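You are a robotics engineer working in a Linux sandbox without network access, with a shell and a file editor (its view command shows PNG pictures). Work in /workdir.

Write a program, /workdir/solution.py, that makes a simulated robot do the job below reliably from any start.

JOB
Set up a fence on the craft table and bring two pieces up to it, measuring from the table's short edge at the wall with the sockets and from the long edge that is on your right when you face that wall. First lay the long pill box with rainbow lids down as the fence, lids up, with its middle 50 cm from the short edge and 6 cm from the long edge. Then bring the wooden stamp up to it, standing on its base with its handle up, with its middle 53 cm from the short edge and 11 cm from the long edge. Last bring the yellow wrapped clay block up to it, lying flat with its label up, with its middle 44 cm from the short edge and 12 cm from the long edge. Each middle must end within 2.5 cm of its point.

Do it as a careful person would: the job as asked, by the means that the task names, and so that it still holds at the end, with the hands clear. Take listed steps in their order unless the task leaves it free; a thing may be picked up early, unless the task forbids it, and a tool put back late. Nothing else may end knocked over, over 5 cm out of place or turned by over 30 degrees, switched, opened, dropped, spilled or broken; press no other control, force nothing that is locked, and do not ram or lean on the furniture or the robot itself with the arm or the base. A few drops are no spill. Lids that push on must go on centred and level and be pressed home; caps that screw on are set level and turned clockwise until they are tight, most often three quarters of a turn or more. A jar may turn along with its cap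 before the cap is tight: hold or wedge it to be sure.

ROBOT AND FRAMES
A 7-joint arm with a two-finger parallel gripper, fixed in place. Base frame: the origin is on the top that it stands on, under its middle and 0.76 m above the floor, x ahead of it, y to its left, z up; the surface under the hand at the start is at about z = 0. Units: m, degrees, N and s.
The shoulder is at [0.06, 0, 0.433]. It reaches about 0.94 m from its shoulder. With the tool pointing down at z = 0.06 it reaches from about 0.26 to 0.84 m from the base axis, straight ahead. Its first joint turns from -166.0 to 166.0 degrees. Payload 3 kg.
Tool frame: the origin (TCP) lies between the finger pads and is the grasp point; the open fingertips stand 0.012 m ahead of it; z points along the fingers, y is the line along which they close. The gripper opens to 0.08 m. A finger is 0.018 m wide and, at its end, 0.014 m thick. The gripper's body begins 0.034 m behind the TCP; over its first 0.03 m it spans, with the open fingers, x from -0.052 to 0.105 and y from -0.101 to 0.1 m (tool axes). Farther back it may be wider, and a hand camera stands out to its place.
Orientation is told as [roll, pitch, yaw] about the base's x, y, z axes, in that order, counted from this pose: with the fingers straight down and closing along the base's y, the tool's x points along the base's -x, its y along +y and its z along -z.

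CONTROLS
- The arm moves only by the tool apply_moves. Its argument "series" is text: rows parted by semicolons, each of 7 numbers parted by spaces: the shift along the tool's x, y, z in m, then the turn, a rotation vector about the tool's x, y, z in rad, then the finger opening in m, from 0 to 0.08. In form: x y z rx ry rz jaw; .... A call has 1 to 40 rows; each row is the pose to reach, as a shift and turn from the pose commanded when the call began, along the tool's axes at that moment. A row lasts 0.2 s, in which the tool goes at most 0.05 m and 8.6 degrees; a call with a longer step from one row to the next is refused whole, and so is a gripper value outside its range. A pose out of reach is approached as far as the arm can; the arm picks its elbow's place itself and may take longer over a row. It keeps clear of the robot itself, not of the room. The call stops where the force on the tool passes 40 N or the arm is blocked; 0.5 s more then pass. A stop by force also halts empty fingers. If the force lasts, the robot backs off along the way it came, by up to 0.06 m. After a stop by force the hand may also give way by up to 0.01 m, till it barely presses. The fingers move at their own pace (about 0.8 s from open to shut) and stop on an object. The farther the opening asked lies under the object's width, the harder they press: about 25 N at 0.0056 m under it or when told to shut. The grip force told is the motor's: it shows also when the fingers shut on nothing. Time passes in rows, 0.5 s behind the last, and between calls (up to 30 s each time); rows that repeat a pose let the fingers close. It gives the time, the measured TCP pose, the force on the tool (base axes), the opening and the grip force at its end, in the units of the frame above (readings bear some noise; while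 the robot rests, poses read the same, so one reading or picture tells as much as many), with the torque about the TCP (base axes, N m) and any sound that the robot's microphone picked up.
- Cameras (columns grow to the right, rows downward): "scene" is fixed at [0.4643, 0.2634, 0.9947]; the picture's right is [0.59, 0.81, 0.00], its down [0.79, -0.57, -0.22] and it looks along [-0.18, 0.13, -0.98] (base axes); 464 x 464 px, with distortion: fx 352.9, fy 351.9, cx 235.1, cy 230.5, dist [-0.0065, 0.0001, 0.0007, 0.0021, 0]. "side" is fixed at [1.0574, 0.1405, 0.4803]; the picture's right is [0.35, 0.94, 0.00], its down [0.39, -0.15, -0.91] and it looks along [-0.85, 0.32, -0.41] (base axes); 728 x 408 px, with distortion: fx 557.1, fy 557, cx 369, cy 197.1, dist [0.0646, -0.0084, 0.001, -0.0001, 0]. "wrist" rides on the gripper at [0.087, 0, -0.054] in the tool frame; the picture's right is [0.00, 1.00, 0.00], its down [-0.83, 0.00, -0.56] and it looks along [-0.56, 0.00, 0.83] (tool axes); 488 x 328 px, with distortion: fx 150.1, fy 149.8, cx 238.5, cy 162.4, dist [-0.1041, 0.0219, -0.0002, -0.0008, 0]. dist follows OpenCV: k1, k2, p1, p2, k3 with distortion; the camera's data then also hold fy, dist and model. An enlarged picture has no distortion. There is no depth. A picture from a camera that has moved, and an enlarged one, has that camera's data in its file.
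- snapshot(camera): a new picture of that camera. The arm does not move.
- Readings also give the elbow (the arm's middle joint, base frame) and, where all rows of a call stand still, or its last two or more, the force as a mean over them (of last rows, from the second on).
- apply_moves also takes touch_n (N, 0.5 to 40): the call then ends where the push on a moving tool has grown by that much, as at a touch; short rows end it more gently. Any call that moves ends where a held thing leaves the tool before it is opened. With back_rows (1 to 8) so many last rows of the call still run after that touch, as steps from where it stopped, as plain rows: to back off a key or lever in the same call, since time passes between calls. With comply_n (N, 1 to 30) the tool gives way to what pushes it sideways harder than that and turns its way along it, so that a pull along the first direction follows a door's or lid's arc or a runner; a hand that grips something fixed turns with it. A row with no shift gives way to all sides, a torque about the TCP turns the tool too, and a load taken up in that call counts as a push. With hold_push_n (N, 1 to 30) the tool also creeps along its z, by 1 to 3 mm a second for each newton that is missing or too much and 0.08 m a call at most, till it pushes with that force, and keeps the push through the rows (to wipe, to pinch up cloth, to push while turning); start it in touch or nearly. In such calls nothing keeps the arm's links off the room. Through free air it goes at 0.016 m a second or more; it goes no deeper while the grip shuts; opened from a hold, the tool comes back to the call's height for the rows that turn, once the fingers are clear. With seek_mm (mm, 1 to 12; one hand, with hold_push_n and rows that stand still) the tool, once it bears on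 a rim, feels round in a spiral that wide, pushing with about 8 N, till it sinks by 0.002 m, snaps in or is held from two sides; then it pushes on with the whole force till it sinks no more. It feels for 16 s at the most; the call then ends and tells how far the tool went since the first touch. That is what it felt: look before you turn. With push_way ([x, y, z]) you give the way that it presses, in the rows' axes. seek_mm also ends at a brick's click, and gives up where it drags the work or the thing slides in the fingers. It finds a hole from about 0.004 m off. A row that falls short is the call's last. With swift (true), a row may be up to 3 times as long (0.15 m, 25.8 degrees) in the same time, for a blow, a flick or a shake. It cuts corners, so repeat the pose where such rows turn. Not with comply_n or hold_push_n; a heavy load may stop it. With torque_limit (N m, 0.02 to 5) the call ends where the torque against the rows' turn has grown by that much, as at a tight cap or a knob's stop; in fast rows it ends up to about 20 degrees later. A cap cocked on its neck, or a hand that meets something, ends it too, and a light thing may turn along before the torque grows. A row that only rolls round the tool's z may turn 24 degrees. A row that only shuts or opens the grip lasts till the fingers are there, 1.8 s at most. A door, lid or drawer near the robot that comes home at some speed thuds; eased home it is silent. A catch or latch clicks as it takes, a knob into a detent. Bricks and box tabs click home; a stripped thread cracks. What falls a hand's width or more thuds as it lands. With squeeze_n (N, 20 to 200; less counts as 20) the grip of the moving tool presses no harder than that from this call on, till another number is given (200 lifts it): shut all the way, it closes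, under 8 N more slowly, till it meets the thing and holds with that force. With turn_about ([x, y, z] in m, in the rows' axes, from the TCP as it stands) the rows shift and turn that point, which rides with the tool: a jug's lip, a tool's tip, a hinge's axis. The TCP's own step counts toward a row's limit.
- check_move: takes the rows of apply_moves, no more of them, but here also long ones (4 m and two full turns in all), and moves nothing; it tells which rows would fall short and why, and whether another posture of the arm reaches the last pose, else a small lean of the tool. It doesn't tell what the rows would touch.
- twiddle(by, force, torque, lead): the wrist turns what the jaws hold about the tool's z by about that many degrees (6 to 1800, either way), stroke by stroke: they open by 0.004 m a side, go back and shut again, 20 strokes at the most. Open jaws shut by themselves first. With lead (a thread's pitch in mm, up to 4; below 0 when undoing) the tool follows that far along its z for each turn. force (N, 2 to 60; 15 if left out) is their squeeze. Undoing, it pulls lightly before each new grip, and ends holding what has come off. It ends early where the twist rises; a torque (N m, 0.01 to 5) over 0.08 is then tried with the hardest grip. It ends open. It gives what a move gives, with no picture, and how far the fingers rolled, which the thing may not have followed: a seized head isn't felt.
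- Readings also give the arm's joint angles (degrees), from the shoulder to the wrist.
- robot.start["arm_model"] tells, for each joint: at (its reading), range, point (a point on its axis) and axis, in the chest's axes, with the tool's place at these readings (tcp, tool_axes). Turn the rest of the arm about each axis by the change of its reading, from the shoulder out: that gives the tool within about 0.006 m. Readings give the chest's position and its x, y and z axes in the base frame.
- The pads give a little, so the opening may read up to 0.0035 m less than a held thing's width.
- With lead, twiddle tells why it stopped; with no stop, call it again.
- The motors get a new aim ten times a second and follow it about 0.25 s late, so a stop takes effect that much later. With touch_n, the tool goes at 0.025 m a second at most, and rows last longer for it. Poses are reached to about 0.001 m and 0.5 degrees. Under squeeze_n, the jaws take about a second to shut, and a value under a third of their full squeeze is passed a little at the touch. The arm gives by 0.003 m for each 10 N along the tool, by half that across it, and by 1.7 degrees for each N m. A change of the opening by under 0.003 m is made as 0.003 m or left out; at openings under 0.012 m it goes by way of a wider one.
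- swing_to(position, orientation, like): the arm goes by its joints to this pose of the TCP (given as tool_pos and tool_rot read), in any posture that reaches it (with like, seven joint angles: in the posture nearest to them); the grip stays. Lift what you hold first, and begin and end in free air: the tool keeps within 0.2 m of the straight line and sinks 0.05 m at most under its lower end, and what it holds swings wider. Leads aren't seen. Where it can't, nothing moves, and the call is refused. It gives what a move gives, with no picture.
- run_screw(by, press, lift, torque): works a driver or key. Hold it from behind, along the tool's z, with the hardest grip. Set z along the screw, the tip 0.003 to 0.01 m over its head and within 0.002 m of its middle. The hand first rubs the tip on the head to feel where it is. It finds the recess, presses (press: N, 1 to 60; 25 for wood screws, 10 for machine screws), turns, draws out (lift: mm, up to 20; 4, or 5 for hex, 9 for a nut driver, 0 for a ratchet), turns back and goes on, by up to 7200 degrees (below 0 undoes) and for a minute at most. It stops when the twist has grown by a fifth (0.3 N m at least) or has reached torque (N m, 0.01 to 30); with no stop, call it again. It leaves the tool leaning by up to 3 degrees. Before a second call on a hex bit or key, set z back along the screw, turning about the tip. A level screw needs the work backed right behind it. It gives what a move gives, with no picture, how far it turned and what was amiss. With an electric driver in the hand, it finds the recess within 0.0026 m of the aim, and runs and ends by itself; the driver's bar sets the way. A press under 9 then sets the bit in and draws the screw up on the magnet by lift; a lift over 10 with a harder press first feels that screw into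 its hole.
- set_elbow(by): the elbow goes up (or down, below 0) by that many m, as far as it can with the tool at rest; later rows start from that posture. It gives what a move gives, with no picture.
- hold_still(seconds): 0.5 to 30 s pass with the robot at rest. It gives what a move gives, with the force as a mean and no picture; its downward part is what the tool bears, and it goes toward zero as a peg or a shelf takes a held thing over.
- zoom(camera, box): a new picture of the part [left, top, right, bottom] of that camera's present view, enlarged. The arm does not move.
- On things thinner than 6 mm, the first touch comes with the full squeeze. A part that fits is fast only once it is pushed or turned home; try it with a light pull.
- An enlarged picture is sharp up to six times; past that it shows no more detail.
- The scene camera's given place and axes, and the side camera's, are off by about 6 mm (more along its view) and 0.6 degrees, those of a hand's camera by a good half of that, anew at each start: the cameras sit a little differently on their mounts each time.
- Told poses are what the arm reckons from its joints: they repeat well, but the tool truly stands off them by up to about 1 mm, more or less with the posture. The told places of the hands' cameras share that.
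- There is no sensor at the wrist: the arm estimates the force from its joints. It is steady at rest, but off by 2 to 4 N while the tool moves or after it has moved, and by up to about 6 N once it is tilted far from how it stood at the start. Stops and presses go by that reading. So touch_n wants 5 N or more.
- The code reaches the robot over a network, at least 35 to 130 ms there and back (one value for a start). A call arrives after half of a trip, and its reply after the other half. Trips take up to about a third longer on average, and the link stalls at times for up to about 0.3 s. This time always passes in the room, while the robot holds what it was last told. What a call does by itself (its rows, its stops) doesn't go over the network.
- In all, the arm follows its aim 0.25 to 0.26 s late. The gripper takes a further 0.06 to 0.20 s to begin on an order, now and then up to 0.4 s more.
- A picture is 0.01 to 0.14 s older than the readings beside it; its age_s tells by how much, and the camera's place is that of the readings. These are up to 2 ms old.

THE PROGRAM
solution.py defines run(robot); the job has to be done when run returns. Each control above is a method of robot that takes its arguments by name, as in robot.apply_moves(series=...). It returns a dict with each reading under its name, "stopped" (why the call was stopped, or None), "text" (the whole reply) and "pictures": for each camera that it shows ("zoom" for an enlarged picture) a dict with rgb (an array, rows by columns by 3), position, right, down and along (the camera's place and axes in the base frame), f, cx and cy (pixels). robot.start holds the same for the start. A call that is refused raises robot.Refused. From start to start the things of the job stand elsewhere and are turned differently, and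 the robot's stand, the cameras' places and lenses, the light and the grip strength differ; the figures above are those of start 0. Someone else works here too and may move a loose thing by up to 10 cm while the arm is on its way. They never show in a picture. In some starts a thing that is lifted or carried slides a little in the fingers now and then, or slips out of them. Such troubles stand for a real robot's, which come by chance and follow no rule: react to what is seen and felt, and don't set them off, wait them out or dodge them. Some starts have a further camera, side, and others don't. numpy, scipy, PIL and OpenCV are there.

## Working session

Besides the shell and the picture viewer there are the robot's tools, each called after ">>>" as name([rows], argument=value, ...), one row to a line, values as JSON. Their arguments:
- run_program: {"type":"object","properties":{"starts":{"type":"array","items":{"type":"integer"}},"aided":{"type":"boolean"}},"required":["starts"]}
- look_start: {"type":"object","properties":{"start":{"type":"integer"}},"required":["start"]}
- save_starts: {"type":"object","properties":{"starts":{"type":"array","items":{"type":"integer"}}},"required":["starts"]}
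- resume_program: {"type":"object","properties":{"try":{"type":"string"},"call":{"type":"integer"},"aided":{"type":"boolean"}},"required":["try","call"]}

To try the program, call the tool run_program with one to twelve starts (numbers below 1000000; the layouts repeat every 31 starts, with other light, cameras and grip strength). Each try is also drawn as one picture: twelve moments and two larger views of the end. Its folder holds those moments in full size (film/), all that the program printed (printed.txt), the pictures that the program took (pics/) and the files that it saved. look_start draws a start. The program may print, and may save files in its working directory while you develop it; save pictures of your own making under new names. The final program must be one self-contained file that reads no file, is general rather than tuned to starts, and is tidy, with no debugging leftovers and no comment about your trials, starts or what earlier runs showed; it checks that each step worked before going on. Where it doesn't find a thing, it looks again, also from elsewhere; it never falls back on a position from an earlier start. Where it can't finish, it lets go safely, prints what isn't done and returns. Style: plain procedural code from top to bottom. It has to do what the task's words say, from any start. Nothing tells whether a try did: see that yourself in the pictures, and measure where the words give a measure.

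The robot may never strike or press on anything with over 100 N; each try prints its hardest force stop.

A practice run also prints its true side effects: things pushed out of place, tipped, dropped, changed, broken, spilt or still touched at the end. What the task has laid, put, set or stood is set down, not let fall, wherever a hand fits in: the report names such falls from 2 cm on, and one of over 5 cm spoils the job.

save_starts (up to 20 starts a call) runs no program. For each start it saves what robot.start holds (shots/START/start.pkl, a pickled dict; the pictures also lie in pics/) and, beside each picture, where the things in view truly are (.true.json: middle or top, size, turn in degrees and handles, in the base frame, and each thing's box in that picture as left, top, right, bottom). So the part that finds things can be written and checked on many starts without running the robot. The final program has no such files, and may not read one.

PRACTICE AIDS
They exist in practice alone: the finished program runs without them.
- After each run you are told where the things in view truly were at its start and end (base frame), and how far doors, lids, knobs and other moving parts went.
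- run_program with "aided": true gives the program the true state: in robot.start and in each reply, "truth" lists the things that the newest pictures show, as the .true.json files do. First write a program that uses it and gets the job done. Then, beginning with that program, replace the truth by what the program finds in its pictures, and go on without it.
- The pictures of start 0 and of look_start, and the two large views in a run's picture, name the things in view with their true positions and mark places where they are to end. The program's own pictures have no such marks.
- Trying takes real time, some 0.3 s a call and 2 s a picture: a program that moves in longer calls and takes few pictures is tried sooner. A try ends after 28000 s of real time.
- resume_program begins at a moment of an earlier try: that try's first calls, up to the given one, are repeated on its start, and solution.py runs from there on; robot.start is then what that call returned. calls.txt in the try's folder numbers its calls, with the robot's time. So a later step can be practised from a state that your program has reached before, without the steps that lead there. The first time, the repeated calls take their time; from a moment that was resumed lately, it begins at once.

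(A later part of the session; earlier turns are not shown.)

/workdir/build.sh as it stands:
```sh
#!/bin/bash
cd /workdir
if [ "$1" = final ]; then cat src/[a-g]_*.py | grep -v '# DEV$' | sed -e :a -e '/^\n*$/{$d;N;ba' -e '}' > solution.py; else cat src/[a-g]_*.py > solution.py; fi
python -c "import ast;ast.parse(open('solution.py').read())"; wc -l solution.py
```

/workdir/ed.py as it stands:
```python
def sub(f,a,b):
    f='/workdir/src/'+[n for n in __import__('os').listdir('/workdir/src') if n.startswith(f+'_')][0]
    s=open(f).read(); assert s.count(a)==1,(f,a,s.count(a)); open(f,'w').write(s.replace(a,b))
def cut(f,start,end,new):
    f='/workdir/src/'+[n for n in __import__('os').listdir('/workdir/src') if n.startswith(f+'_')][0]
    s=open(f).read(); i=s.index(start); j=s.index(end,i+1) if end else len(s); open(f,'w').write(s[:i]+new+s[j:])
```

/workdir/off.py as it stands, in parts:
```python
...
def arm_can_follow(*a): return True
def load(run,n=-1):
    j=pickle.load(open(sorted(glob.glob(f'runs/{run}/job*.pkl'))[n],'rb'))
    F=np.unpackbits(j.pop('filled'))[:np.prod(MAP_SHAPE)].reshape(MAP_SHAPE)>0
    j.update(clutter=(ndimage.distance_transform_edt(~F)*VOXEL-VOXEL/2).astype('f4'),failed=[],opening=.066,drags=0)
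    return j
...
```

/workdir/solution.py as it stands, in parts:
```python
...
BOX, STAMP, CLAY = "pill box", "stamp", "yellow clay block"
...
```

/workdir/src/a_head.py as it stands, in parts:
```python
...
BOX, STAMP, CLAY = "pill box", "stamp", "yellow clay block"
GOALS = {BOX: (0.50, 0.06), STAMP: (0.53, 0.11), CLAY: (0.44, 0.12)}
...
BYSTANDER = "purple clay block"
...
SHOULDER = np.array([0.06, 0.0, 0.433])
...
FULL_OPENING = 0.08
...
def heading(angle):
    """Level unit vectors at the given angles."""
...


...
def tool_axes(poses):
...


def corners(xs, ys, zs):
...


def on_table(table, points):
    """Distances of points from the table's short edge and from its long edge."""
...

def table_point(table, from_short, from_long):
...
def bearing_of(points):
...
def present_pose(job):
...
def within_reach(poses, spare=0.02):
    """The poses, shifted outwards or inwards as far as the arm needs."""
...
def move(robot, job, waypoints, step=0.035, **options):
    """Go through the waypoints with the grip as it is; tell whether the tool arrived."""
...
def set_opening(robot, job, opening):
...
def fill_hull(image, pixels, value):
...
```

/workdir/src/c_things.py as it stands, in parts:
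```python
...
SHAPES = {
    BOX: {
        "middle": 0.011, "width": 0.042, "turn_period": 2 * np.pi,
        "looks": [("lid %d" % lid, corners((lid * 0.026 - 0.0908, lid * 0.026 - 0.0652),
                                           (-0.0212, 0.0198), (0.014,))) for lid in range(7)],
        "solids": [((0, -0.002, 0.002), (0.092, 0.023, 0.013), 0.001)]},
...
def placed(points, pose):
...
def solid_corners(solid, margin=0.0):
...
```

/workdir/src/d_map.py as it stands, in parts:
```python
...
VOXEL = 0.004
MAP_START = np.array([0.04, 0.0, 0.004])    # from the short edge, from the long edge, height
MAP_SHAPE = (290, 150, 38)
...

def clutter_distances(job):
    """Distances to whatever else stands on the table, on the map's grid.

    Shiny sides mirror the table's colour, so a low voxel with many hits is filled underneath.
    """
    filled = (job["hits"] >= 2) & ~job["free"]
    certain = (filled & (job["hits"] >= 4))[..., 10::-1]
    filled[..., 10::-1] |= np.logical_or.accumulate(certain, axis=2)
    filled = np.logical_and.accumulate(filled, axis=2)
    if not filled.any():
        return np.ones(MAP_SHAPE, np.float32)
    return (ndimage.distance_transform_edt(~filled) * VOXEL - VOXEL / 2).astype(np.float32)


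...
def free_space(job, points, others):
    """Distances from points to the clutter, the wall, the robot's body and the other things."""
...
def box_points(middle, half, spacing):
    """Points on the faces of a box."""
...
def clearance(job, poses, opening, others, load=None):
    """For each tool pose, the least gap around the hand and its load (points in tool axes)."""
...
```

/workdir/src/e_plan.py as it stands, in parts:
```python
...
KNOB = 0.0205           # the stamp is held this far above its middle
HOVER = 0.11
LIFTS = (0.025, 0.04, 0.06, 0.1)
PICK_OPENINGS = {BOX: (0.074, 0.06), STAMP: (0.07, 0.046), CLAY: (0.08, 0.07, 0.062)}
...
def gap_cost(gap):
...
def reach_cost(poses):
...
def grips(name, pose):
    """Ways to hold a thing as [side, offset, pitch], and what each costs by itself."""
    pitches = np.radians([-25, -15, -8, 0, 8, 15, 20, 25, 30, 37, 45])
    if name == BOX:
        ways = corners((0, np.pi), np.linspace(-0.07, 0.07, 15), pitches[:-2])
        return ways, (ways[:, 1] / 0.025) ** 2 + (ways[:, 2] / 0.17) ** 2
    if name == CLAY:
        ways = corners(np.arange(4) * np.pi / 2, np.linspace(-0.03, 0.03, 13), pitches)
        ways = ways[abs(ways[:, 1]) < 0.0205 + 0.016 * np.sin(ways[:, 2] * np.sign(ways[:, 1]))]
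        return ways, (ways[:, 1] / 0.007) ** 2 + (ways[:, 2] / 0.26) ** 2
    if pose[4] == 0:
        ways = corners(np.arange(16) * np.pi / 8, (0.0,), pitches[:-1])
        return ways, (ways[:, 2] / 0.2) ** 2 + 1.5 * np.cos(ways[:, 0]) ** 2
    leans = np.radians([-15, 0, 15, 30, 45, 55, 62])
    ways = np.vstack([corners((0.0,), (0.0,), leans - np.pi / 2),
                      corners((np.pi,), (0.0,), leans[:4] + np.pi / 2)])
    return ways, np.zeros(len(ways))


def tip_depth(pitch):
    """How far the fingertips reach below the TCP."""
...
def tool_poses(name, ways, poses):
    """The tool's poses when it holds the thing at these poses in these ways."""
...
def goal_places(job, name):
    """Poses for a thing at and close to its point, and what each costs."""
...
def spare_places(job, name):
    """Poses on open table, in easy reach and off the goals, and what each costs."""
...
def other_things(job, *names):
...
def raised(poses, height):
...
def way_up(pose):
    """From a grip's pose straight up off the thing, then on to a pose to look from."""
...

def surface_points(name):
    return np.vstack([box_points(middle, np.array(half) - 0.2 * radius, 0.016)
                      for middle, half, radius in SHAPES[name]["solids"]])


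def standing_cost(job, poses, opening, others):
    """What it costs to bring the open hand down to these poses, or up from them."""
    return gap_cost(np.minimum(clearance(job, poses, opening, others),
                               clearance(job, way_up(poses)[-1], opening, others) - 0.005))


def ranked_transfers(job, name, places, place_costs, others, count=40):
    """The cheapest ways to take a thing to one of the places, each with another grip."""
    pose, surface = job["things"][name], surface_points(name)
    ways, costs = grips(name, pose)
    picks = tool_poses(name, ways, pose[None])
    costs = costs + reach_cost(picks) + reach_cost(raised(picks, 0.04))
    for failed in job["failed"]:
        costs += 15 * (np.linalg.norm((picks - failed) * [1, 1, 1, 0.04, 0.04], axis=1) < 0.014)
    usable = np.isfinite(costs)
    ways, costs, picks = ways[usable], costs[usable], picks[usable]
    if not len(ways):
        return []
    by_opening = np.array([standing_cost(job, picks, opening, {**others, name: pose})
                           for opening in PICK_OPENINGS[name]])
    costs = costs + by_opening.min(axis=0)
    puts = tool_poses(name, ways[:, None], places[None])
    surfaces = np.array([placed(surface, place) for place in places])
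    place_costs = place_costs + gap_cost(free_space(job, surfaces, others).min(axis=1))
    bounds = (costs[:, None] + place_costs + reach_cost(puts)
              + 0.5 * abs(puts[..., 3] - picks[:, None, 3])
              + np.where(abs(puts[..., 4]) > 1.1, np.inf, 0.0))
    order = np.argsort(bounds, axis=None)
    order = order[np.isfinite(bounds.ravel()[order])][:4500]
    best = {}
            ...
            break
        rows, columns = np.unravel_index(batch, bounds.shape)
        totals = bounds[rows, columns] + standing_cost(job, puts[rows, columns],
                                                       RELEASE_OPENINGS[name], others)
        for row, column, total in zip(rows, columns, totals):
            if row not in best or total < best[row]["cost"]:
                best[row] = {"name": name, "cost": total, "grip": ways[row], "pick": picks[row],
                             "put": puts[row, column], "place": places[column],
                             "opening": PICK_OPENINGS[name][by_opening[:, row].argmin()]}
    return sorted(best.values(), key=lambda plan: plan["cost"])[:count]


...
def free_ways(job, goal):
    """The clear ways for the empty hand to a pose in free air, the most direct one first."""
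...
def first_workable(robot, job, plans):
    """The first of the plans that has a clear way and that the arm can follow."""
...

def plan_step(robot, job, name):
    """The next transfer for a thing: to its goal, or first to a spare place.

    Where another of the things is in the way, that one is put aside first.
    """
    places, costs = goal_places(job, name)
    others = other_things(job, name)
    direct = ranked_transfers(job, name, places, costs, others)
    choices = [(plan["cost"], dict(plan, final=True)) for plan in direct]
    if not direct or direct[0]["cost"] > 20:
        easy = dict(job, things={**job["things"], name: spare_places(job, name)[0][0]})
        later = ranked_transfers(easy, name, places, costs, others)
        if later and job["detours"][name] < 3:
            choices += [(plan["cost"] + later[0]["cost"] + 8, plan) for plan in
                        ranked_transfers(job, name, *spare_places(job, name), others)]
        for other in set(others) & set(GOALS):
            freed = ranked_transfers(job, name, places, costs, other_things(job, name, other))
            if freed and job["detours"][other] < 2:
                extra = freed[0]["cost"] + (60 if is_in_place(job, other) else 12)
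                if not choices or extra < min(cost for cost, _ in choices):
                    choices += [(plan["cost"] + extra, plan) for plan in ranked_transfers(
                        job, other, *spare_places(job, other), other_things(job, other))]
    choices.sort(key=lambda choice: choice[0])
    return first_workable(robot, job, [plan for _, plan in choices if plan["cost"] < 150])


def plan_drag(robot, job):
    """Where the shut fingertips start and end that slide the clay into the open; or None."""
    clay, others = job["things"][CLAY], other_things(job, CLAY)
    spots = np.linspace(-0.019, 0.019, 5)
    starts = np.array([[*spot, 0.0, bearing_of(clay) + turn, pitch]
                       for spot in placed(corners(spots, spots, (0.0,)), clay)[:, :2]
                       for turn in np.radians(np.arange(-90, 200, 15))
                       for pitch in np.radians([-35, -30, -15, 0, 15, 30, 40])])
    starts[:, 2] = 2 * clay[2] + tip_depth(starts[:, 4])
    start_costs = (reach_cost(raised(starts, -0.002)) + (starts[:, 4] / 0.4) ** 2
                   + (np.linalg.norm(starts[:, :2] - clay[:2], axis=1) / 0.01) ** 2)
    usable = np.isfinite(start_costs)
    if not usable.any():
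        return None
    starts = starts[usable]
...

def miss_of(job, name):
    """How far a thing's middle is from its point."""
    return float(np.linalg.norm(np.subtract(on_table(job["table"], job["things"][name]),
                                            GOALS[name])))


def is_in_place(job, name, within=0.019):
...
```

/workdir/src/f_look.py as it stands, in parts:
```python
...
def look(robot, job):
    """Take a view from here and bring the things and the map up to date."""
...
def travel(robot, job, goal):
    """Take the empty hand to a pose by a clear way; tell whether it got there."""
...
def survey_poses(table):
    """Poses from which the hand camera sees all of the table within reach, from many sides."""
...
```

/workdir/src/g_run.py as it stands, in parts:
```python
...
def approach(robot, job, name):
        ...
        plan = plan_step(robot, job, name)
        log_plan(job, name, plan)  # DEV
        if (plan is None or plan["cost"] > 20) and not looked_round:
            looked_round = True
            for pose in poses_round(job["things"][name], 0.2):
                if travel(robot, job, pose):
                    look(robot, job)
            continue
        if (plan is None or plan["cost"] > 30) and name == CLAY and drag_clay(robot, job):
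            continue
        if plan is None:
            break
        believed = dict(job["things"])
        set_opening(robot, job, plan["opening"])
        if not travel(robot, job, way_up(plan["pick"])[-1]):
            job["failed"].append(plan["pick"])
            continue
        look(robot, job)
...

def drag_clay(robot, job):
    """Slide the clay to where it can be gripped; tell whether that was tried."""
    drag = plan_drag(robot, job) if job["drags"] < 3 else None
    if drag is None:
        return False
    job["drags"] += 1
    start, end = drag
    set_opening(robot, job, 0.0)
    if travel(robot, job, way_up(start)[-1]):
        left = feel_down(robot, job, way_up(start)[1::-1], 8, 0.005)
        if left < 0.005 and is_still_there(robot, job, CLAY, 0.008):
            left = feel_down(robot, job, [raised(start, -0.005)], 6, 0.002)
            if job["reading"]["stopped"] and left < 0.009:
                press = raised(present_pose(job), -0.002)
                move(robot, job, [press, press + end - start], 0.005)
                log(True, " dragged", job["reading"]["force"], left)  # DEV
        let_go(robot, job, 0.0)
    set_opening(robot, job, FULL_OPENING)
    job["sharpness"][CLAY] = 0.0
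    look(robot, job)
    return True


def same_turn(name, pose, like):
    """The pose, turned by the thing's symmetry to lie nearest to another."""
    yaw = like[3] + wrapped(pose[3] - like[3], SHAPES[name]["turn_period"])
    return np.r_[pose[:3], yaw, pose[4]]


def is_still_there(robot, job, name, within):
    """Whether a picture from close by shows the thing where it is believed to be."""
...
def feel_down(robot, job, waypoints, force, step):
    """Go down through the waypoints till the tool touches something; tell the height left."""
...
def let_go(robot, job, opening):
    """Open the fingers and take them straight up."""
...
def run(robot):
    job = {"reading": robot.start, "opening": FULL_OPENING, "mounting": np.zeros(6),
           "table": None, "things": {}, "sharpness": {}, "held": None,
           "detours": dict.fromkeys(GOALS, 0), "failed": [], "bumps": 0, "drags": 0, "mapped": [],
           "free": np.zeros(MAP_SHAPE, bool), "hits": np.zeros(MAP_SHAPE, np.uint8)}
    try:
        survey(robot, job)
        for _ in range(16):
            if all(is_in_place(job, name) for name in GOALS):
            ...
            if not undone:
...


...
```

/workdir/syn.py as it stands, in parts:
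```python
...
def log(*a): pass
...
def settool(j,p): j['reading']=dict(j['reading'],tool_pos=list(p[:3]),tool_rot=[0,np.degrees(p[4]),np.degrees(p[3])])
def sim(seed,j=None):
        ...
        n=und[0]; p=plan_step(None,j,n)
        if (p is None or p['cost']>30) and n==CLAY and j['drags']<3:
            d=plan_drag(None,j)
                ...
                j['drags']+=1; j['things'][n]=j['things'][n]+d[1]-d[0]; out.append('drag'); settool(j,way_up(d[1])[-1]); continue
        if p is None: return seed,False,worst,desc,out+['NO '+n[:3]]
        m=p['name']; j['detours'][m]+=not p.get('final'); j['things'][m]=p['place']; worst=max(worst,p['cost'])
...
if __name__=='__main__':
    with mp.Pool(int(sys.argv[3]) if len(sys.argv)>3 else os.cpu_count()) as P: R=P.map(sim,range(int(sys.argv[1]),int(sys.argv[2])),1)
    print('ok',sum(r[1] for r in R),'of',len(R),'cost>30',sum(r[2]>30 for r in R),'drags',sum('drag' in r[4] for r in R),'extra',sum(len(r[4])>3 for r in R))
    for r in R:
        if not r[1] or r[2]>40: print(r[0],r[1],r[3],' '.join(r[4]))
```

```bash
cd /workdir && cp -r src /tmp/src_v1 && cat > e1.py <<'E'
from ed import *
cut('e','def ranked_transfers(','    puts = tool_poses','''def pick_options(job, name, pose):
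    """The grips in reach on a thing at that pose: ways, tool poses, openings and costs."""
    ways, costs = grips(name, pose)
    picks = tool_poses(name, ways, pose[None])
    costs = costs + reach_cost(picks) + reach_cost(raised(picks, 0.04))
    for failed in job["failed"]:
        costs += 15 * (np.linalg.norm((picks - failed) * [1, 1, 1, 0.04, 0.04], axis=1) < 0.014)
    usable = np.isfinite(costs)
    by_opening = np.array([standing_cost(job, picks[usable], opening, {**job["things"], name: pose})
                           for opening in PICK_OPENINGS[name]])
    return (ways[usable], picks[usable], np.take(PICK_OPENINGS[name], by_opening.argmin(axis=0)),
            costs[usable] + by_opening.min(axis=0))


def ranked_transfers(job, name, places, place_costs):
    """The cheapest ways to take a thing to one of the places, each with another grip."""
    others, surface = other_things(job, name), surface_points(name)
    ways, picks, openings, costs = pick_options(job, name, job["things"][name])
''')
sub('e','''"opening": PICK_OPENINGS[name][by_opening[:, row].argmin()]}
    return sorted(best.values(), key=lambda plan: plan["cost"])[:count]''','''"opening": openings[row]}
    return sorted((plan for plan in best.values() if plan["cost"] < 150),
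                  key=lambda plan: plan["cost"])[:40]''')
cut('e','def plan_step(','def miss_of(','''def plan_step(robot, job, name):
    """The next transfer for a thing: to its goal, or first to a spare place.

    Where another of the things is in the way, that one is put aside first.
    """
    goals = goal_places(job, name)
    direct = [dict(plan, final=True) for plan in ranked_transfers(job, name, *goals)]
    plan = first_workable(robot, job, [plan for plan in direct if plan["cost"] <= 20])
    if plan is not None:
        return plan
    choices = [(plan["cost"], plan) for plan in direct if plan["cost"] > 20]
    for moved in set(job["things"]) & set(GOALS):
        spares = spare_places(job, moved)
        afterwards = dict(job, things={**job["things"], moved: spares[0][0]})
        later = ranked_transfers(afterwards, name, *goals) if job["detours"][moved] < 3 else []
        if later:
            apart = np.linalg.norm(job["things"][moved][:2] - job["things"][name][:2])
            extra = later[0]["cost"] + 8 + 20 * apart + 50 * is_in_place(job, moved)
            choices += [(plan["cost"] + extra, plan) for plan in ranked_transfers(job, moved, *spares)]
    choices.sort(key=lambda choice: choice[0])
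    return first_workable(robot, job, [plan for _, plan in choices])


def press_options(job, name):
    """Poses in which the shut fingertips press on a thing's flat top, and what each costs."""
    pose = job["things"][name]
    middle, half, _ = SHAPES[name]["solids"][0]
    inner = box_points(middle, np.array(half) - 0.007, 0.01)
    spots = placed(inner, pose)
    on_top = spots[:, 2] > spots[:, 2].max() - 1e-4
    leans = corners(np.radians(np.arange(-90, 200, 15)),
                    np.radians([-35, -30, -15, 0, 15, 30, 40]), (0.0,))
    presses = np.array([[x, y, z + 0.007 + tip_depth(pitch), bearing_of(pose) + turn, pitch]
                        for x, y, z in spots[on_top] for turn, pitch, _ in leans])
    off_middle = np.repeat(np.sum(((inner[on_top] - middle) / half) ** 2, axis=1), len(leans))
    costs = reach_cost(raised(presses, -0.002)) + (presses[:, 4] / 0.4) ** 2 + 7 * off_middle
    usable = np.isfinite(costs)
    return presses[usable], costs[usable] + standing_cost(job, presses[usable], 0.0,
                                                          other_things(job, name))


def shift_options(job, name):
    """Shifts over the table that make a thing easier to grip, and what each costs."""
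    pose, others = job["things"][name], other_things(job, name)
    length, way, _ = corners((0.05, 0.07, 0.09), np.radians(np.arange(0, 360, 15)), (0.0,)).T
    shifts = np.c_[length[:, None] * heading(job["table"][2] + way), np.zeros((len(way), 3))]
    surface = placed(surface_points(name), pose)
    gaps = np.array([free_space(job, surface + part * shifts[:, None, :3], others).min(axis=1)
                     for part in np.linspace(0.2, 1.0, 5)])
    ends = pose + shifts
    costs = (gap_cost(gaps.min(axis=0)) + 150 * np.maximum(0.09 - gaps[-1], 0) + 20 * length
             + 200 * np.maximum(np.linalg.norm(ends[:, :2] - SHOULDER[:2], axis=1) - 0.74, 0)
             + 900 * np.maximum(0.07 - on_table(job["table"], ends)[1], 0))
    order = [index for index in np.argsort(costs)[:24] if costs[index] < 70]
    now, *then = [pick_options(job, name, place)[3].min(initial=300.0)
                  for place in (pose, *ends[order])]
    return sorted(((shifts[index], costs[index] + min(cost, 40.0)) for index, cost in zip(order, then)
                   if cost < now - 12 or now == 300.0), key=lambda option: option[1])


def plan_drag(robot, job, name):
    """Where the shut fingertips start and end that slide a thing into the open; or None."""
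    pose, others = job["things"][name], other_things(job, name)
    if name == STAMP and pose[4] == 0:
        return None
    presses, press_costs = press_options(job, name)
    options = []
    for shift, shift_cost in shift_options(job, name)[:8]:
        way = shift[:2] / np.linalg.norm(shift)
        offsets = presses[:, :2] - pose[:2]
        slewing = (offsets @ [-way[1], way[0]]) ** 2 + np.minimum(offsets @ way, 0.0) ** 2
        costs = press_costs + slewing / 0.015 ** 2
        for index in np.argsort(costs)[:20]:
            poses = presses[index] + np.linspace(0.2, 1.0, 5)[:, None] * shift
            cost = (costs[index] + shift_cost + reach_cost(poses).max()
                    + standing_cost(job, poses, 0.0, others).max())
            options.append((cost, presses[index], poses[-1]))
    for cost, start, end in sorted(options, key=lambda option: option[0])[:30]:
        down = way_up(start)[::-1]
        if cost < 130 and any(arm_can_follow(robot, job, [*way, *down[1:], start, end], 0.0)
                              for way in free_ways(job, down[0])[:4]):
            log(True, "drag c%.0f" % cost, name[:6], np.round(on_table(job["table"], start), 3), np.round(on_table(job["table"], end), 3), np.degrees(start[3:] - [job["table"][2], 0]).round())  # DEV
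            return start, end
    return None


''')
sub('g','''        if (plan is None or plan["cost"] > 30) and name == CLAY and drag_clay(robot, job):
''','''        awkward = plan is None or plan["cost"] > 30 or is_in_place(job, plan["name"])
        if awkward and drag(robot, job, name):
''')
cut('g','def drag_clay(','def same_turn(','''def drag(robot, job, name):
    """Slide a thing to where it can be gripped; tell whether that was tried."""
    stroke = plan_drag(robot, job, name) if job["drags"][name] < 3 else None
    if stroke is None:
        return False
    job["drags"][name] += 1
    start, end = stroke
    set_opening(robot, job, 0.0)
    if travel(robot, job, way_up(start)[-1]):
        left = feel_down(robot, job, way_up(start)[1::-1], 8, 0.005)
        if left < 0.005 and is_still_there(robot, job, name, 0.008):
            left = feel_down(robot, job, [raised(start, -0.005)], 6, 0.002)
            if job["reading"]["stopped"] and left < 0.009:
                press = raised(present_pose(job), -0.002)
                move(robot, job, [press, press + end - start], 0.005)
                log(True, " dragged", job["reading"]["force"], round(left, 4))  # DEV
        let_go(robot, job, 0.0)
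    set_opening(robot, job, FULL_OPENING)
    job["sharpness"][name] = 0.0
    look(robot, job)
    return True


''')
sub('g','''           "detours": dict.fromkeys(GOALS, 0), "failed": [], "bumps": 0, "drags": 0, "mapped": [],
''','''           "detours": dict.fromkeys(GOALS, 0), "drags": dict.fromkeys(GOALS, 0),
           "failed": [], "bumps": 0, "mapped": [],
''')
sub('d','''    filled = np.logical_and.accumulate(filled, axis=2)
''','''    filled = np.logical_and.accumulate(filled, axis=2)
    filled[footprints(job)] = False
''')
sub('d','''def clutter_distances(job):''','''def footprints(job):
    """The map's cells on which the known things stand."""
    taken = np.zeros(MAP_SHAPE[:2], np.uint8)
    for name, pose in job["things"].items():
        for solid in SHAPES[name]["solids"]:
            outline = np.transpose(on_table(job["table"], placed(solid_corners(solid), pose)))
            fill_hull(taken, (outline - MAP_START[:2])[:, ::-1] / VOXEL, 1)
    return taken > 0


def clutter_distances(job):''')
E
python e1.py; sed -i 's/drags=0)/drags=dict.fromkeys(GOALS,0))/' off.py; python - <<'E'
s=open('/workdir/syn.py').read()
a=s.index("        if (p is None or p['cost']>30) and n==CLAY"); b=s.index("        if p is None: return")
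s=s[:a]+"""        if (p is None or p['cost']>30 or is_in_place(j,p['name'])) and j['drags'][n]<3:
            d=plan_drag(None,j,n)
            if d is not None:
                j['drags'][n]+=1; j['things'][n]=j['things'][n]+d[1]-d[0]; out.append('drag'); settool(j,way_up(d[1])[-1]); continue
"""+s[b:]
s=s.replace("""    with mp.Pool(int(sys.argv[3]) if len(sys.argv)>3 else os.cpu_count()) as P: R=P.map(sim,range(int(sys.argv[1]),int(sys.argv[2])),1)""","""    S=range(*map(int,sys.argv[1:])) if len(sys.argv)==3 else list(map(int,sys.argv[1:]))
    with mp.Pool(2) as P: R=P.map(sim,S,1)""").replace("if not r[1] or r[2]>40:","if not r[1] or r[2]>30 or len(sys.argv)>3:")
open('/workdir/syn.py','w').write(s)
E
./build.sh; time python syn.py 9 25 69 71 75 76 92 100 115 163 196 220
```

```text
1480 solution.py
ok 8 of 12 cost>30 0 drags 8 extra 9
9 False pil 0.88 0.37 r0.27 sta 0.17 0.19 r0.83 yel 0.56 0.04 r0.45 yeld2/25 drag drag pilF6/25 NO sta
25 True pil 0.80 0.37 r0.46 sta 0.45 0.32 r0.77 yel 0.82 0.13 r0.38 drag pilF8/25 staF3/25 yelF7/25
69 False pil 0.64 0.22 r0.37 sta 0.16 0.28 r0.86 yel 0.21 0.03 r0.80 pilF1/25 NO sta
71 False pil 0.37 0.22 r0.74 sta 0.69 0.10 r0.41 yel 0.19 0.22 r0.91 pilF1/25 staF3/25 NO yel
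75 True pil 0.79 0.37 r0.36 sta 0.85 0.03 r0.29 yel 0.32 0.15 r0.77 drag pilF6/40 staF7/25 yelF7/25
76 True pil 0.89 0.37 r0.32 sta 0.45 0.09 r0.65 yel 0.55 0.20 r0.55 stad3/25 drag pilF15/25 staF3/25 yelF6/25
92 False pil 0.66 0.05 r0.41 sta 0.45 0.15 r0.60 yel 0.15 0.26 r0.90 pilF2/25 staF3/25 NO yel
100 True pil 0.86 0.25 r0.26 sta 0.40 0.04 r0.71 yel 0.64 0.25 r0.47 drag stad4/25 pilF2/25 staF3/25 yelF7/25
115 True pil 0.75 0.25 r0.32 sta 0.68 0.18 r0.37 yel 0.33 0.18 r0.72 pild6/25 pilF1/25 staF3/25 yelF7/25
163 True pil 0.22 0.21 r0.83 sta 0.51 0.27 r0.56 yel 0.47 0.21 r0.59 stad2/25 yeld2/25 yeld2/25 yeld2/25 stad3/25 stad2/25 drag pilF1/25 staF3/25 yelF7/25
196 True pil 0.77 0.37 r0.41 sta 0.24 0.02 r0.86 yel 0.22 0.16 r0.88 drag pilF6/25 staF6/25 yelF22/25
220 True pil 0.91 0.37 r0.30 sta 0.43 0.31 r0.69 yel 0.29 0.14 r0.81 drag pilF16/25 staF3/25 yelF7/25
real	2m56.715s
user	4m48.826s
sys	0m41.795s
```

```bash
cd /workdir && cat > e1.py <<'E'
from ed import *
sub('e','''    choices = [(plan["cost"], plan) for plan in direct if plan["cost"] > 20]
''','''    choices = [plan for plan in direct if plan["cost"] > 20]
    worthwhile = max(direct[0]["cost"] - 10, 20) if direct else np.inf
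''')
sub('e','''        if later:
''','''        if later and later[0]["cost"] < worthwhile:
''')
sub('e','''            choices += [(plan["cost"] + extra, plan) for plan in ranked_transfers(job, moved, *spares)]
    choices.sort(key=lambda choice: choice[0])
    return first_workable(robot, job, [plan for _, plan in choices])
''','''            choices += [dict(plan, cost=plan["cost"] + extra)
                        for plan in ranked_transfers(job, moved, *spares)]
    return first_workable(robot, job, sorted(choices, key=lambda plan: plan["cost"]))
''')
sub('g','''        awkward = plan is None or plan["cost"] > 30 or is_in_place(job, plan["name"])
        if awkward and drag(robot, job, name):
''','''        if (plan is None or plan["cost"] > 35) and drag(robot, job, name):
''')
sub('e','np.radians([-35, -30, -15, 0, 15, 30, 40])','np.radians([-35, -30, -15, 0, 15, 30, 40, 50])')
E
python e1.py; sed -i "s/p\['cost'\]>30 or is_in_place(j,p\['name'\]))/p['cost']>35)/" syn.py; cat > far.py <<'E'
from syn import *
def table(name):
  for run in ('008_start7','013_start6','015_start15'):
    j=load(run,0); T=j['table']; j['things']={BYSTANDER:j['things'][BYSTANDER]}; settool(j,survey_poses(T)[-1])
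    print(name[:5],'base %.2f %.2f'%on_table(T,np.zeros(2)),end=' ')
    for v in (.05,.13,.21):
        print('| v%.2f'%v,end=' ')
        for u in (.14,.16,.18,.20,.22,.24):
            p=np.r_[table_point(T,u,v),SHAPES[name]['middle'],T[2],0]; j['things'][name]=p
            c=pick_options(j,name,p)[3].min(initial=999)
            if name==CLAY and c>30: c=-press_options(j,name)[1].min(initial=999)
            print('%4d'%c,end='')
        print(end=' ')
    print()
table(STAMP); table(CLAY)
E
python far.py
```

```text
stamp base 1.00 0.13 | v0.05  865 556 401   9   4   3 | v0.13  865 556 401   9   4   3 | v0.21  865 556 401  37   7   4 
stamp base 1.05 0.18 | v0.05  999 999 405   9   4   3 | v0.13  999 874 401   9   4   3 | v0.21  999 561 401  37   7   4 
stamp base 1.10 0.18 | v0.05  999 999 999 877   8   5 | v0.13  999 999 999 875   7   4 | v0.21  999 999 999 877  12  13 
yello base 1.00 0.13 | v0.05   12   7   4   2   1   1 | v0.13   12   7   4   2   1   1 | v0.21   29  29  -4  -4  -3  -2 
yello base 1.05 0.18 | v0.05 -999  26  10   4   2   1 | v0.13 -376  14   6   3   2   1 | v0.21  -17  -6  -4  -4  -4  -2 
yello base 1.10 0.18 | v0.05 -999-999-999  19   8   4 | v0.13 -999-999-999  16   6   3 | v0.21 -999-999-999 -15  -6  -2 
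```

```bash
cd /workdir && cat > far2.py <<'E'
import off
from syn import *
import syn
def way_up(pose):
    off_ = raised(pose, 0.04); back = np.concatenate([-tool_axes(pose)[..., 2], 0*pose[..., 3:]], -1)
    return np.array([off_, within_reach(off_ + 0.025*back, 0.004), within_reach(off_ + 0.07*back, 0.012)])
off.way_up=way_up
g0=off.grips
def grips(name,pose):
    w,c=g0(name,pose)
    if name==STAMP:
        ways = corners(np.arange(16) * np.pi / 8, (0.0,), np.radians([45,53])); return np.vstack([w,ways]),np.r_[c,(ways[:, 2] / 0.2) ** 2]
    return w,c
off.grips=grips
exec(open('far.py').read().split('\n',1)[1])
E
python far2.py
```

```text
stamp base 1.00 0.13 | v0.05   47  22   7   4   3   2 | v0.13   47  22   7   4   3   2 | v0.21   49  23   7   7   4   4 
stamp base 1.05 0.18 | v0.05  999 190  11   7   4   2 | v0.13  999  23   7   5   3   2 | v0.21  888  25   7   7   4   4 
stamp base 1.10 0.18 | v0.05  999 999 999  16   8   5 | v0.13  999 999 999  14   7   4 | v0.21  999 999 999 146  12   7 
yello base 1.00 0.13 | v0.05    4   3   2   1   1   1 | v0.13    4   3   2   1   1   1 | v0.21    4   5   9  -2  -2  -1 
yello base 1.05 0.18 | v0.05 -999  23  10   4   2   1 | v0.13   29  13   6   3   2   1 | v0.21  -15  -6  -4  -3  -1  -1 
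yello base 1.10 0.18 | v0.05 -999-999-999  17   8   4 | v0.13 -999-999-999  14   6   3 | v0.21 -999-999-999 -15  -6  -2 
```

```bash
cd /workdir && cat > e1.py <<'E'
from ed import *
cut('e','def way_up(','def surface_points(','''def way_up(pose):
    """From a grip's pose straight up off the thing, then back to a pose to look from."""
    above = raised(pose, 0.04)
    back = -tool_axes(pose)[..., 2] @ np.eye(3, 5)
    return np.array([above, within_reach(above + 0.03 * back, 0.004),
                     within_reach(above + 0.07 * back, 0.012)])


''')
sub('e','HOVER = 0.11\n','')
sub('e','''    return gap_cost(np.minimum(clearance(job, poses, opening, others),
                               clearance(job, way_up(poses)[-1], opening, others) - 0.005))
''','''    _, halfway, top = way_up(poses)
    return gap_cost(np.min([clearance(job, stage, opening, others) - margin for stage, margin
                            in ((poses, 0.0), (halfway, 0.0), (top, 0.005))], axis=0))
''')
sub('e','(0.0,), pitches[:-1])','(0.0,), pitches)')
E
python e1.py; ./build.sh; python far.py; cat > p3.py <<'E'
from syn import *
for run,n in (('017_start41',-1),('017_start43',-1)):
    j=load(run,n); F=j['clutter']<0; F[footprints(j)]=False
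    j['clutter']=(ndimage.distance_transform_edt(~F)*VOXEL-VOXEL/2).astype('f4'); j['detours']=dict.fromkeys(GOALS,0)
    print(sim(0,j))
E
python p3.py
```

```text
1482 solution.py
stamp base 1.00 0.13 | v0.05  166  42   7   4   3   2 | v0.13  166  42   7   4   3   2 | v0.21  166  42   7   7   4   4 
stamp base 1.05 0.18 | v0.05  999 192  11   7   4   2 | v0.13  999 185   7   5   3   2 | v0.21  890  47   7   7   4   4 
stamp base 1.10 0.18 | v0.05  999 999 999  16   8   5 | v0.13  999 999 999  14   7   4 | v0.21  999 999 999 158  12   7 
yello base 1.00 0.13 | v0.05    4   3   2   1   1   1 | v0.13    4   3   2   1   1   1 | v0.21    4   5  10  -2  -2  -1 
yello base 1.05 0.18 | v0.05 -999  23  10   4   2   1 | v0.13   29  13   6   3   2   1 | v0.21  -15  -6  -4  -3  -1  -1 
yello base 1.10 0.18 | v0.05 -999-999-999  17   8   4 | v0.13 -999-999-999  14   6   3 | v0.21 -999-999-999 -15  -6  -2 
(0, True, np.float64(15.215753695283663), 'pil 0.50 0.06 r0.55 sta 0.33 0.17 r0.72 yel 0.52 0.20 r0.53', ['staF15/25', 'yelF7/25'])
(0, True, np.float64(38.47158007995148), 'pil 0.50 0.06 r0.60 sta 0.59 0.11 r0.51 yel 0.30 0.22 r0.80', ['drag', 'stad38/25', 'staF4/25', 'yelF7/25'])
```

```bash
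cd /workdir && cat >> knock.py <<'E'
    global pick_options
    real = pick_options
    pick_options = lambda job, name, pose: (0, 0, 0, np.array([100.0 if pose is job["things"][name] else 0.0]))
    before = job["things"][BOX].copy()
    drag(robot, job, BOX)
    pick_options = real
    print("box went", np.subtract(on_table(job["table"], job["things"][BOX]), on_table(job["table"], before)).round(3), np.degrees(job["things"][BOX][3] - before[3]).round())
E
./build.sh; cat knock.py >> solution.py
```

```text
1482 solution.py
```

>>> run_program(starts=[43,41,34])

```text
start 43: the program ran to its end; ended at 462 s after 394 calls; force stops 0; side effects: stamp tipped; picture: runs/018_start43/film.png
truly, at the start (base frame, m): pill box middle [0.231, 0.434, 0.011], turned 45.0 degrees; craft table top [0.007, 0.346, 0.0], turned 45.0 degrees; rubber stamp middle [0.323, 0.299, 0.039], turned 135.0 degrees; wrapped clay block middle [0.499, 0.623, 0.008], turned 68.0 degrees
truly, at the end (base frame, m): pill box middle [0.477, 0.37, 0.011], turned 45.0 degrees; craft table top [0.007, 0.346, 0.0], turned 45.0 degrees; rubber stamp middle [0.308, 0.438, 0.016], turned 150.0 degrees; wrapped clay block middle [0.392, 0.568, 0.008], turned 45.0 degrees; glass eye middle [0.251, 0.551, 0.006], turned 85.0 degrees; glass eye middle [0.214, 0.521, 0.006], turned 45.0 degrees; glass eye middle [0.194, 0.529, 0.006], turned 125.0 degrees; glass eye middle [0.228, 0.571, 0.006], turned 165.0 degrees; tuesday lid middle [0.441, 0.333, 0.024], turned to -0.0 degrees (shut 0.0, open 125.0); wednesday lid middle [0.459, 0.351, 0.024], turned to -0.0 degrees (shut 0.0, open 125.0); monday lid middle [0.423, 0.314, 0.024], turned to -0.0 degrees (shut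 0.0, open 125.0); thursday lid middle [0.478, 0.369, 0.024], turned to -0.0 degrees (shut 0.0, open 125.0); finished eye tray middle [0.202, 0.562, 0.005], turned 45.0 degrees; friday lid middle [0.496, 0.388, 0.024], turned to -0.0 degrees (shut 0.0, open 125.0); glass eye middle [0.202, 0.579, 0.006], turned -115.0 degrees; glass eye middle [0.177, 0.562, 0.006], turned -155.0 degrees
truly, parts that move: thursday lid turns from 0 (shut) to 125 (open) degrees: -0 at the start, -0 to -0 on the way, -0 at the end; friday lid turns from 0 (shut) to 125 (open) degrees: -0 at the start, -0 to -0 on the way, -0 at the end; wednesday lid turns from 0 (shut) to 125 (open) degrees: -0 at the start, -0 to -0 on the way, -0 at the end; saturday lid turns from 0 (shut) to 125 (open) degrees: -0 at the start, -0 to -0 on the way, -0 at the end; tuesday lid turns from 0 (shut) to 125 (open) degrees: -0 at the start, -0 to -0 on the way, -0 at the end; sunday lid turns from 0 (shut) to 125 (open) degrees: -0 at the start, -0 to -0 on the way, -0 at the end; monday lid turns from 0 (shut) to 125 (open) degrees: -0 at the start, -0 to -0 on the way, -0 at the end; mixer switch turns from -12 (shut) to 12 (open) degrees: -12 at the start, -12 to -12 on the way, -12 at the end
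knocked 0
The stamp is no longer where it was.
[0.33682517 0.31338138 0.016      4.03199082 1.57079633]
drag c7 pill b [0.623 0.269] [0.588 0.234] [68.  0.]
 dragged [-3.4, 0.4, 7.0] 0.004
The pill box is no longer where it was.
box went [-0.031 -0.031] 0.0
yellow detour c29 from 0.306 0.216 off0.000 pit8 yaw -158>-180 op 0.08 to 0.420 0.250 lift 0.025 2
yellow detour c29 from 0.306 0.216 off0.000 pit8 yaw -158>-180 op 0.08 to 0.420 0.250 lift 0.025 2
 close yellow z 0.056 fit -1.00 sight 1.00 [-42.4 -57.9   0.  -14.9   0. ]
The yellow clay block is not under the fingers.
The yellow clay block is no longer where it was.
yellow detour c30 from 0.288 0.144 off0.000 pit8 yaw -159>-180 op 0.08 to 0.420 0.250 lift 0.025 2
yellow detour c30 from 0.288 0.144 off0.000 pit8 yaw -159>-180 op 0.08 to 0.420 0.250 lift 0.025 2
 feel left 0.0682  [0.0, 0.4, 1.0]
The hand met something on its way down to the yellow clay block.
yellow detour c30 from 0.286 0.144 off0.000 pit-8 yaw 22>0 op 0.08 to 0.420 0.250 lift 0.025 2
yellow detour c30 from 0.284 0.145 off0.000 pit-8 yaw 20>0 op 0.08 to 0.420 0.250 lift 0.025 2
stamp detour c37 from 0.639 0.111 off0.000 pit90 yaw 8>15 op 0.07 to 0.570 0.220 lift 0.025 2
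stamp detour c37 from 0.639 0.111 off0.000 pit90 yaw 8>15 op 0.07 to 0.570 0.220 lift 0.025 2
stamp detour c37 from 0.571 0.220 off0.000 pit75 yaw 15>13 op 0.07 to 0.600 0.190 lift 0.025 2
stamp detour c37 from 0.571 0.220 off0.000 pit75 yaw 15>13 op 0.07 to 0.600 0.190 lift 0.025 2
 close stamp z 0.017 fit 0.62 sight 1.00 [ 2.   4.5  0.  -1.   0. ]
stamp detour c37 from 0.601 0.189 off0.000 pit90 yaw 11>15 op 0.07 to 0.570 0.220 lift 0.025 2
stamp detour c37 from 0.601 0.189 off0.000 pit90 yaw 11>15 op 0.07 to 0.570 0.220 lift 0.025 2
stamp NO PLAN
stamp NO PLAN
Stopped: no safe way was found to move the stamp.
The pill box is 0.6 cm from its point.
Not done: the stamp is not in its place.
Not done: the yellow clay block is not in its place.

start 41: the program ran to its end; ended at 388 s after 329 calls; force stops 0; side effects: stamp tipped; picture: runs/018_start41/film.png
truly, at the start (base frame, m): pill box middle [0.261, 0.018, 0.011], turned 0.0 degrees; craft table top [0.2, 0.24, 0.0], turned 0.0 degrees; rubber stamp middle [0.698, 0.036, 0.039], turned 90.0 degrees; wrapped clay block middle [0.526, 0.074, 0.008], turned -106.0 degrees; glass eye middle [0.47, 0.217, 0.006], turned 0.0 degrees; glass eye middle [0.461, 0.237, 0.006], turned 80.0 degrees; glass eye middle [0.517, 0.212, 0.006], turned 40.0 degrees; glass eye middle [0.515, 0.243, 0.006], turned 120.0 degrees; finished eye tray middle [0.49, 0.255, 0.005], turned 0.0 degrees; glass eye middle [0.472, 0.272, 0.006], turned 160.0 degrees; glass eye middle [0.502, 0.267, 0.006], turned -160.0 degrees; glass eye middle [0.478, 0.294, 0.006], turned -120.0 degrees; glass eye middle [0.507, 0.3, 0.006], turned -80.0 degrees; sunday lid middle [0.339, 0.017, 0.024], turned to -0.0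 degrees (shut 0.0, open 125.0); wrapped clay block middle [0.258, 0.18, 0.008], turned 0.0 degrees; clay offcut middle [0.445, 0.365, 0.002], turned 20.0 degrees
truly, at the end (base frame, m): pill box middle [0.548, -0.073, 0.011], turned 0.0 degrees; craft table top [0.2, 0.24, 0.0], turned 0.0 degrees; rubber stamp middle [0.446, 0.061, 0.016], turned 98.0 degrees; wrapped clay block middle [0.629, 0.119, 0.008], turned -90.0 degrees; monday lid middle [0.47, -0.074, 0.024], turned to -0.0 degrees (shut 0.0, open 125.0); tuesday lid middle [0.496, -0.074, 0.024], turned to -0.0 degrees (shut 0.0, open 125.0); wednesday lid middle [0.522, -0.074, 0.024], turned to -0.0 degrees (shut 0.0, open 125.0); thursday lid middle [0.548, -0.074, 0.024], turned to -0.0 degrees (shut 0.0, open 125.0); friday lid middle [0.574, -0.074, 0.024], turned to -0.0 degrees (shut 0.0, open 125.0); glass eye middle [0.47, 0.217, 0.006], turned 0.0 degrees; glass eye middle [0.517, 0.212, 0.006], turned 40.0 degrees; saturday lid middle [0.6, -0.074, 0.024], turned to -0.0 degrees (shut 0.0, open 125.0); glass eye middle [0.461, 0.237, 0.006], turned 80.0 degrees; glass eye middle [0.515, 0.243, 0.006], turned 120.0 degrees; sunday lid middle [0.626, -0.075, 0.024], turned to -0.0 degrees (shut 0.0, open 125.0); finished eye tray middle [0.49, 0.255, 0.005], turned 0.0 degrees
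truly, parts that move: sunday lid turns from 0 (shut) to 125 (open) degrees: -0 at the start, -0 to -0 on the way, -0 at the end; dial turns from 0 (shut) to 355 (open) degrees: 0 at the start, 0 to 0 on the way, 0 at the end; saturday lid turns from 0 (shut) to 125 (open) degrees: -0 at the start, -0 to -0 on the way, -0 at the end; friday lid turns from 0 (shut) to 125 (open) degrees: -0 at the start, -0 to -0 on the way, -0 at the end; thursday lid turns from 0 (shut) to 125 (open) degrees: -0 at the start, -0 to -0 on the way, -0 at the end; wednesday lid turns from 0 (shut) to 125 (open) degrees: -0 at the start, -0 to -0 on the way, -0 at the end; tuesday lid turns from 0 (shut) to 125 (open) degrees: -0 at the start, -0 to -0 on the way, -0 at the end; mixer switch turns from -12 (shut) to 12 (open) degrees: -12 at the start, -12 to -12 on the way, -12 at the end
knocked 0
The stamp is no longer where it was.
None
drag c4 pill b [0.773 0.145] [0.695 0.1  ] [186. -15.]
 dragged [-3.6, 2.6, 8.8] 0.0049
The pill box is no longer where it was.
box went [-0.069 -0.039] -0.0
yellow detour c18 from 0.522 0.205 off0.000 pit0 yaw -16>0 op 0.08 to 0.420 0.250 lift 0.025 2
yellow detour c17 from 0.419 0.250 off0.000 pit0 yaw 90>90 op 0.08 to 0.420 0.310 lift 0.025 2
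yellow detour c16 from 0.421 0.251 off0.000 pit0 yaw 90>90 op 0.08 to 0.420 0.310 lift 0.025 2
yellow detour c17 from 0.420 0.310 off0.000 pit0 yaw 90>90 op 0.08 to 0.420 0.250 lift 0.025 2
stamp detour c39 from 0.331 0.165 off0.000 pit90 yaw 3>12 op 0.07 to 0.570 0.220 lift 0.025 3
stamp detour c39 from 0.331 0.165 off0.000 pit90 yaw 3>12 op 0.07 to 0.570 0.220 lift 0.025 3
 close stamp z 0.056 fit -1.00 sight 0.32 [26.  47.4  0.  68.9  0. ]
The stamp is not under the fingers.
The stamp is no longer where it was.
stamp detour c39 from 0.361 0.097 off0.000 pit90 yaw 1>12 op 0.07 to 0.570 0.220 lift 0.025 3
stamp detour c39 from 0.362 0.097 off0.000 pit90 yaw 0>12 op 0.07 to 0.570 0.220 lift 0.025 3
stamp detour c38 from 0.569 0.219 off0.000 pit75 yaw 13>9 op 0.07 to 0.600 0.190 lift 0.025 2
stamp detour c38 from 0.569 0.220 off0.000 pit75 yaw 13>9 op 0.07 to 0.600 0.190 lift 0.025 2
 close stamp z 0.016 fit 0.86 sight 0.87 [ 4.   0.5  0.  -2.   0. ]
stamp NO PLAN
stamp NO PLAN
Stopped: no safe way was found to move the stamp.
The pill box is 0.4 cm from its point.
Not done: the stamp is not in its place.
Not done: the yellow clay block is not in its place.

start 34: the program ran to its end; ended at 355 s after 215 calls; force stops 0; side effects: none; picture: runs/018_start34/film.png
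truly, at the start (base frame, m): pill box middle [0.284, 0.236, 0.011], turned 45.0 degrees; craft table top [-0.028, 0.311, 0.0], turned 45.0 degrees; rubber stamp middle [0.454, 0.496, 0.039], turned 135.0 degrees; wrapped clay block middle [0.322, 0.457, 0.008], turned 96.0 degrees; sunday lid middle [0.34, 0.291, 0.024], turned to -0.0 degrees (shut 0.0, open 125.0); saturday lid middle [0.322, 0.272, 0.024], turned to -0.0 degrees (shut 0.0, open 125.0); friday lid middle [0.303, 0.254, 0.024], turned to -0.0 degrees (shut 0.0, open 125.0); thursday lid middle [0.285, 0.235, 0.024], turned to -0.0 degrees (shut 0.0, open 125.0); wednesday lid middle [0.267, 0.217, 0.024], turned to -0.0 degrees (shut 0.0, open 125.0); tuesday lid middle [0.248, 0.199, 0.024], turned to -0.0 degrees (shut 0.0, open 125.0); monday lid middle [0.23, 0.18, 0.024], turned to -0.0 degrees (shut 0.0, open 125.0); glass eye middle [0.215, 0.516, 0.006], turned 85.0 degrees; glass eye middle [0.179, 0.486, 0.006], turned 45.0 degrees; glass eye middle [0.158, 0.494, 0.006], turned 125.0 degrees; glass eye middle [0.193, 0.536, 0.006], turned 165.0 degrees; finished eye tray middle [0.166, 0.527, 0.005], turned 45.0 degrees
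truly, at the end (base frame, m): pill box middle [0.437, 0.334, 0.011], turned 44.0 degrees; craft table top [-0.028, 0.311, 0.0], turned 45.0 degrees; rubber stamp middle [0.37, 0.352, 0.039], turned 44.0 degrees; wrapped clay block middle [0.429, 0.428, 0.008], turned 136.0 degrees; tuesday lid middle [0.401, 0.297, 0.024], turned to -0.0 degrees (shut 0.0, open 125.0); wednesday lid middle [0.419, 0.315, 0.024], turned to -0.0 degrees (shut 0.0, open 125.0); monday lid middle [0.382, 0.279, 0.024], turned to -0.0 degrees (shut 0.0, open 125.0); thursday lid middle [0.438, 0.333, 0.024], turned to -0.0 degrees (shut 0.0, open 125.0); friday lid middle [0.457, 0.351, 0.024], turned to -0.0 degrees (shut 0.0, open 125.0); saturday lid middle [0.475, 0.37, 0.024], turned to -0.0 degrees (shut 0.0, open 125.0); sunday lid middle [0.494, 0.388, 0.024], turned to -0.0 degrees (shut 0.0, open 125.0); glass eye middle [0.215, 0.516, 0.006], turned 85.0 degrees; glass eye middle [0.179, 0.486, 0.006], turned 45.0 degrees; glass eye middle [0.158, 0.494, 0.006], turned 125.0 degrees; glass eye middle [0.193, 0.536, 0.006], turned 165.0 degrees; finished eye tray middle [0.166, 0.527, 0.005], turned 45.0 degrees
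truly, parts that move: sunday lid turns from 0 (shut) to 125 (open) degrees: -0 at the start, -0 to -0 on the way, -0 at the end; saturday lid turns from 0 (shut) to 125 (open) degrees: -0 at the start, -0 to -0 on the way, -0 at the end; friday lid turns from 0 (shut) to 125 (open) degrees: -0 at the start, -0 to -0 on the way, -0 at the end; thursday lid turns from 0 (shut) to 125 (open) degrees: -0 at the start, -0 to -0 on the way, -0 at the end; wednesday lid turns from 0 (shut) to 125 (open) degrees: -0 at the start, -0 to -0 on the way, -0 at the end; tuesday lid turns from 0 (shut) to 125 (open) degrees: -0 at the start, -0 to -0 on the way, -0 at the end; monday lid turns from 0 (shut) to 125 (open) degrees: -0 at the start, -0 to -0 on the way, -0 at the end; mixer switch turns from -12 (shut) to 12 (open) degrees: -12 at the start, -12 to -12 on the way, -12 at the end
knocked 0
The stamp is no longer where it was.
None
drag c3 pill b [0.67  0.093] [0.622 0.08 ] [181.   0.]
 dragged [-3.0, -3.4, 6.9] 0.005
The pill box is no longer where it was.
box went [-0.041 -0.008] 0.0
stamp detour c39 from 0.364 0.157 off0.000 pit-75 yaw 179>-163 op 0.07 to 0.390 0.280 lift 0.025 2
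stamp detour c39 from 0.364 0.157 off0.000 pit-75 yaw 179>-163 op 0.07 to 0.390 0.280 lift 0.025 2
 close stamp z 0.056 fit 0.18 sight 1.00 [0.5 1.5 0.  0.  0. ]
The stamp is not under the fingers.
stamp detour c39 from 0.364 0.157 off0.000 pit75 yaw -1>21 op 0.07 to 0.420 0.310 lift 0.025 2
stamp detour c39 from 0.363 0.158 off0.000 pit75 yaw -1>21 op 0.07 to 0.420 0.310 lift 0.025 2
yellow detour c18 from 0.492 0.225 off0.000 pit0 yaw 52>90 op 0.08 to 0.360 0.160 lift 0.025 2
 close stamp z 0.057 fit 0.37 sight 1.00 [-1. -1.  0.  0.  0.]
 close stamp z 0.018 fit 0.39 sight 1.00 [-1.  -0.5  0.   0.   0. ]
 move short [ 0.     0.     0.     0.002 -0.003] stopped in row 6: the held thing left the tool; the commande [-1.7, 66.8, 48.2, 110.3, -76.8, 44.8, -131.3]
 carried False 0.0163 [ 4.270e-01  4.270e-01  4.000e-02  3.932e+00 -3.000e-03]
The yellow clay block did not stay in the fingers all the way.
 after yellow [0.409  0.1416] [96.  0.] t 321.2
The pill box is 0.7 cm from its point.
The stamp is 0.9 cm from its point.
The yellow clay block is 0.9 cm from its point.
```

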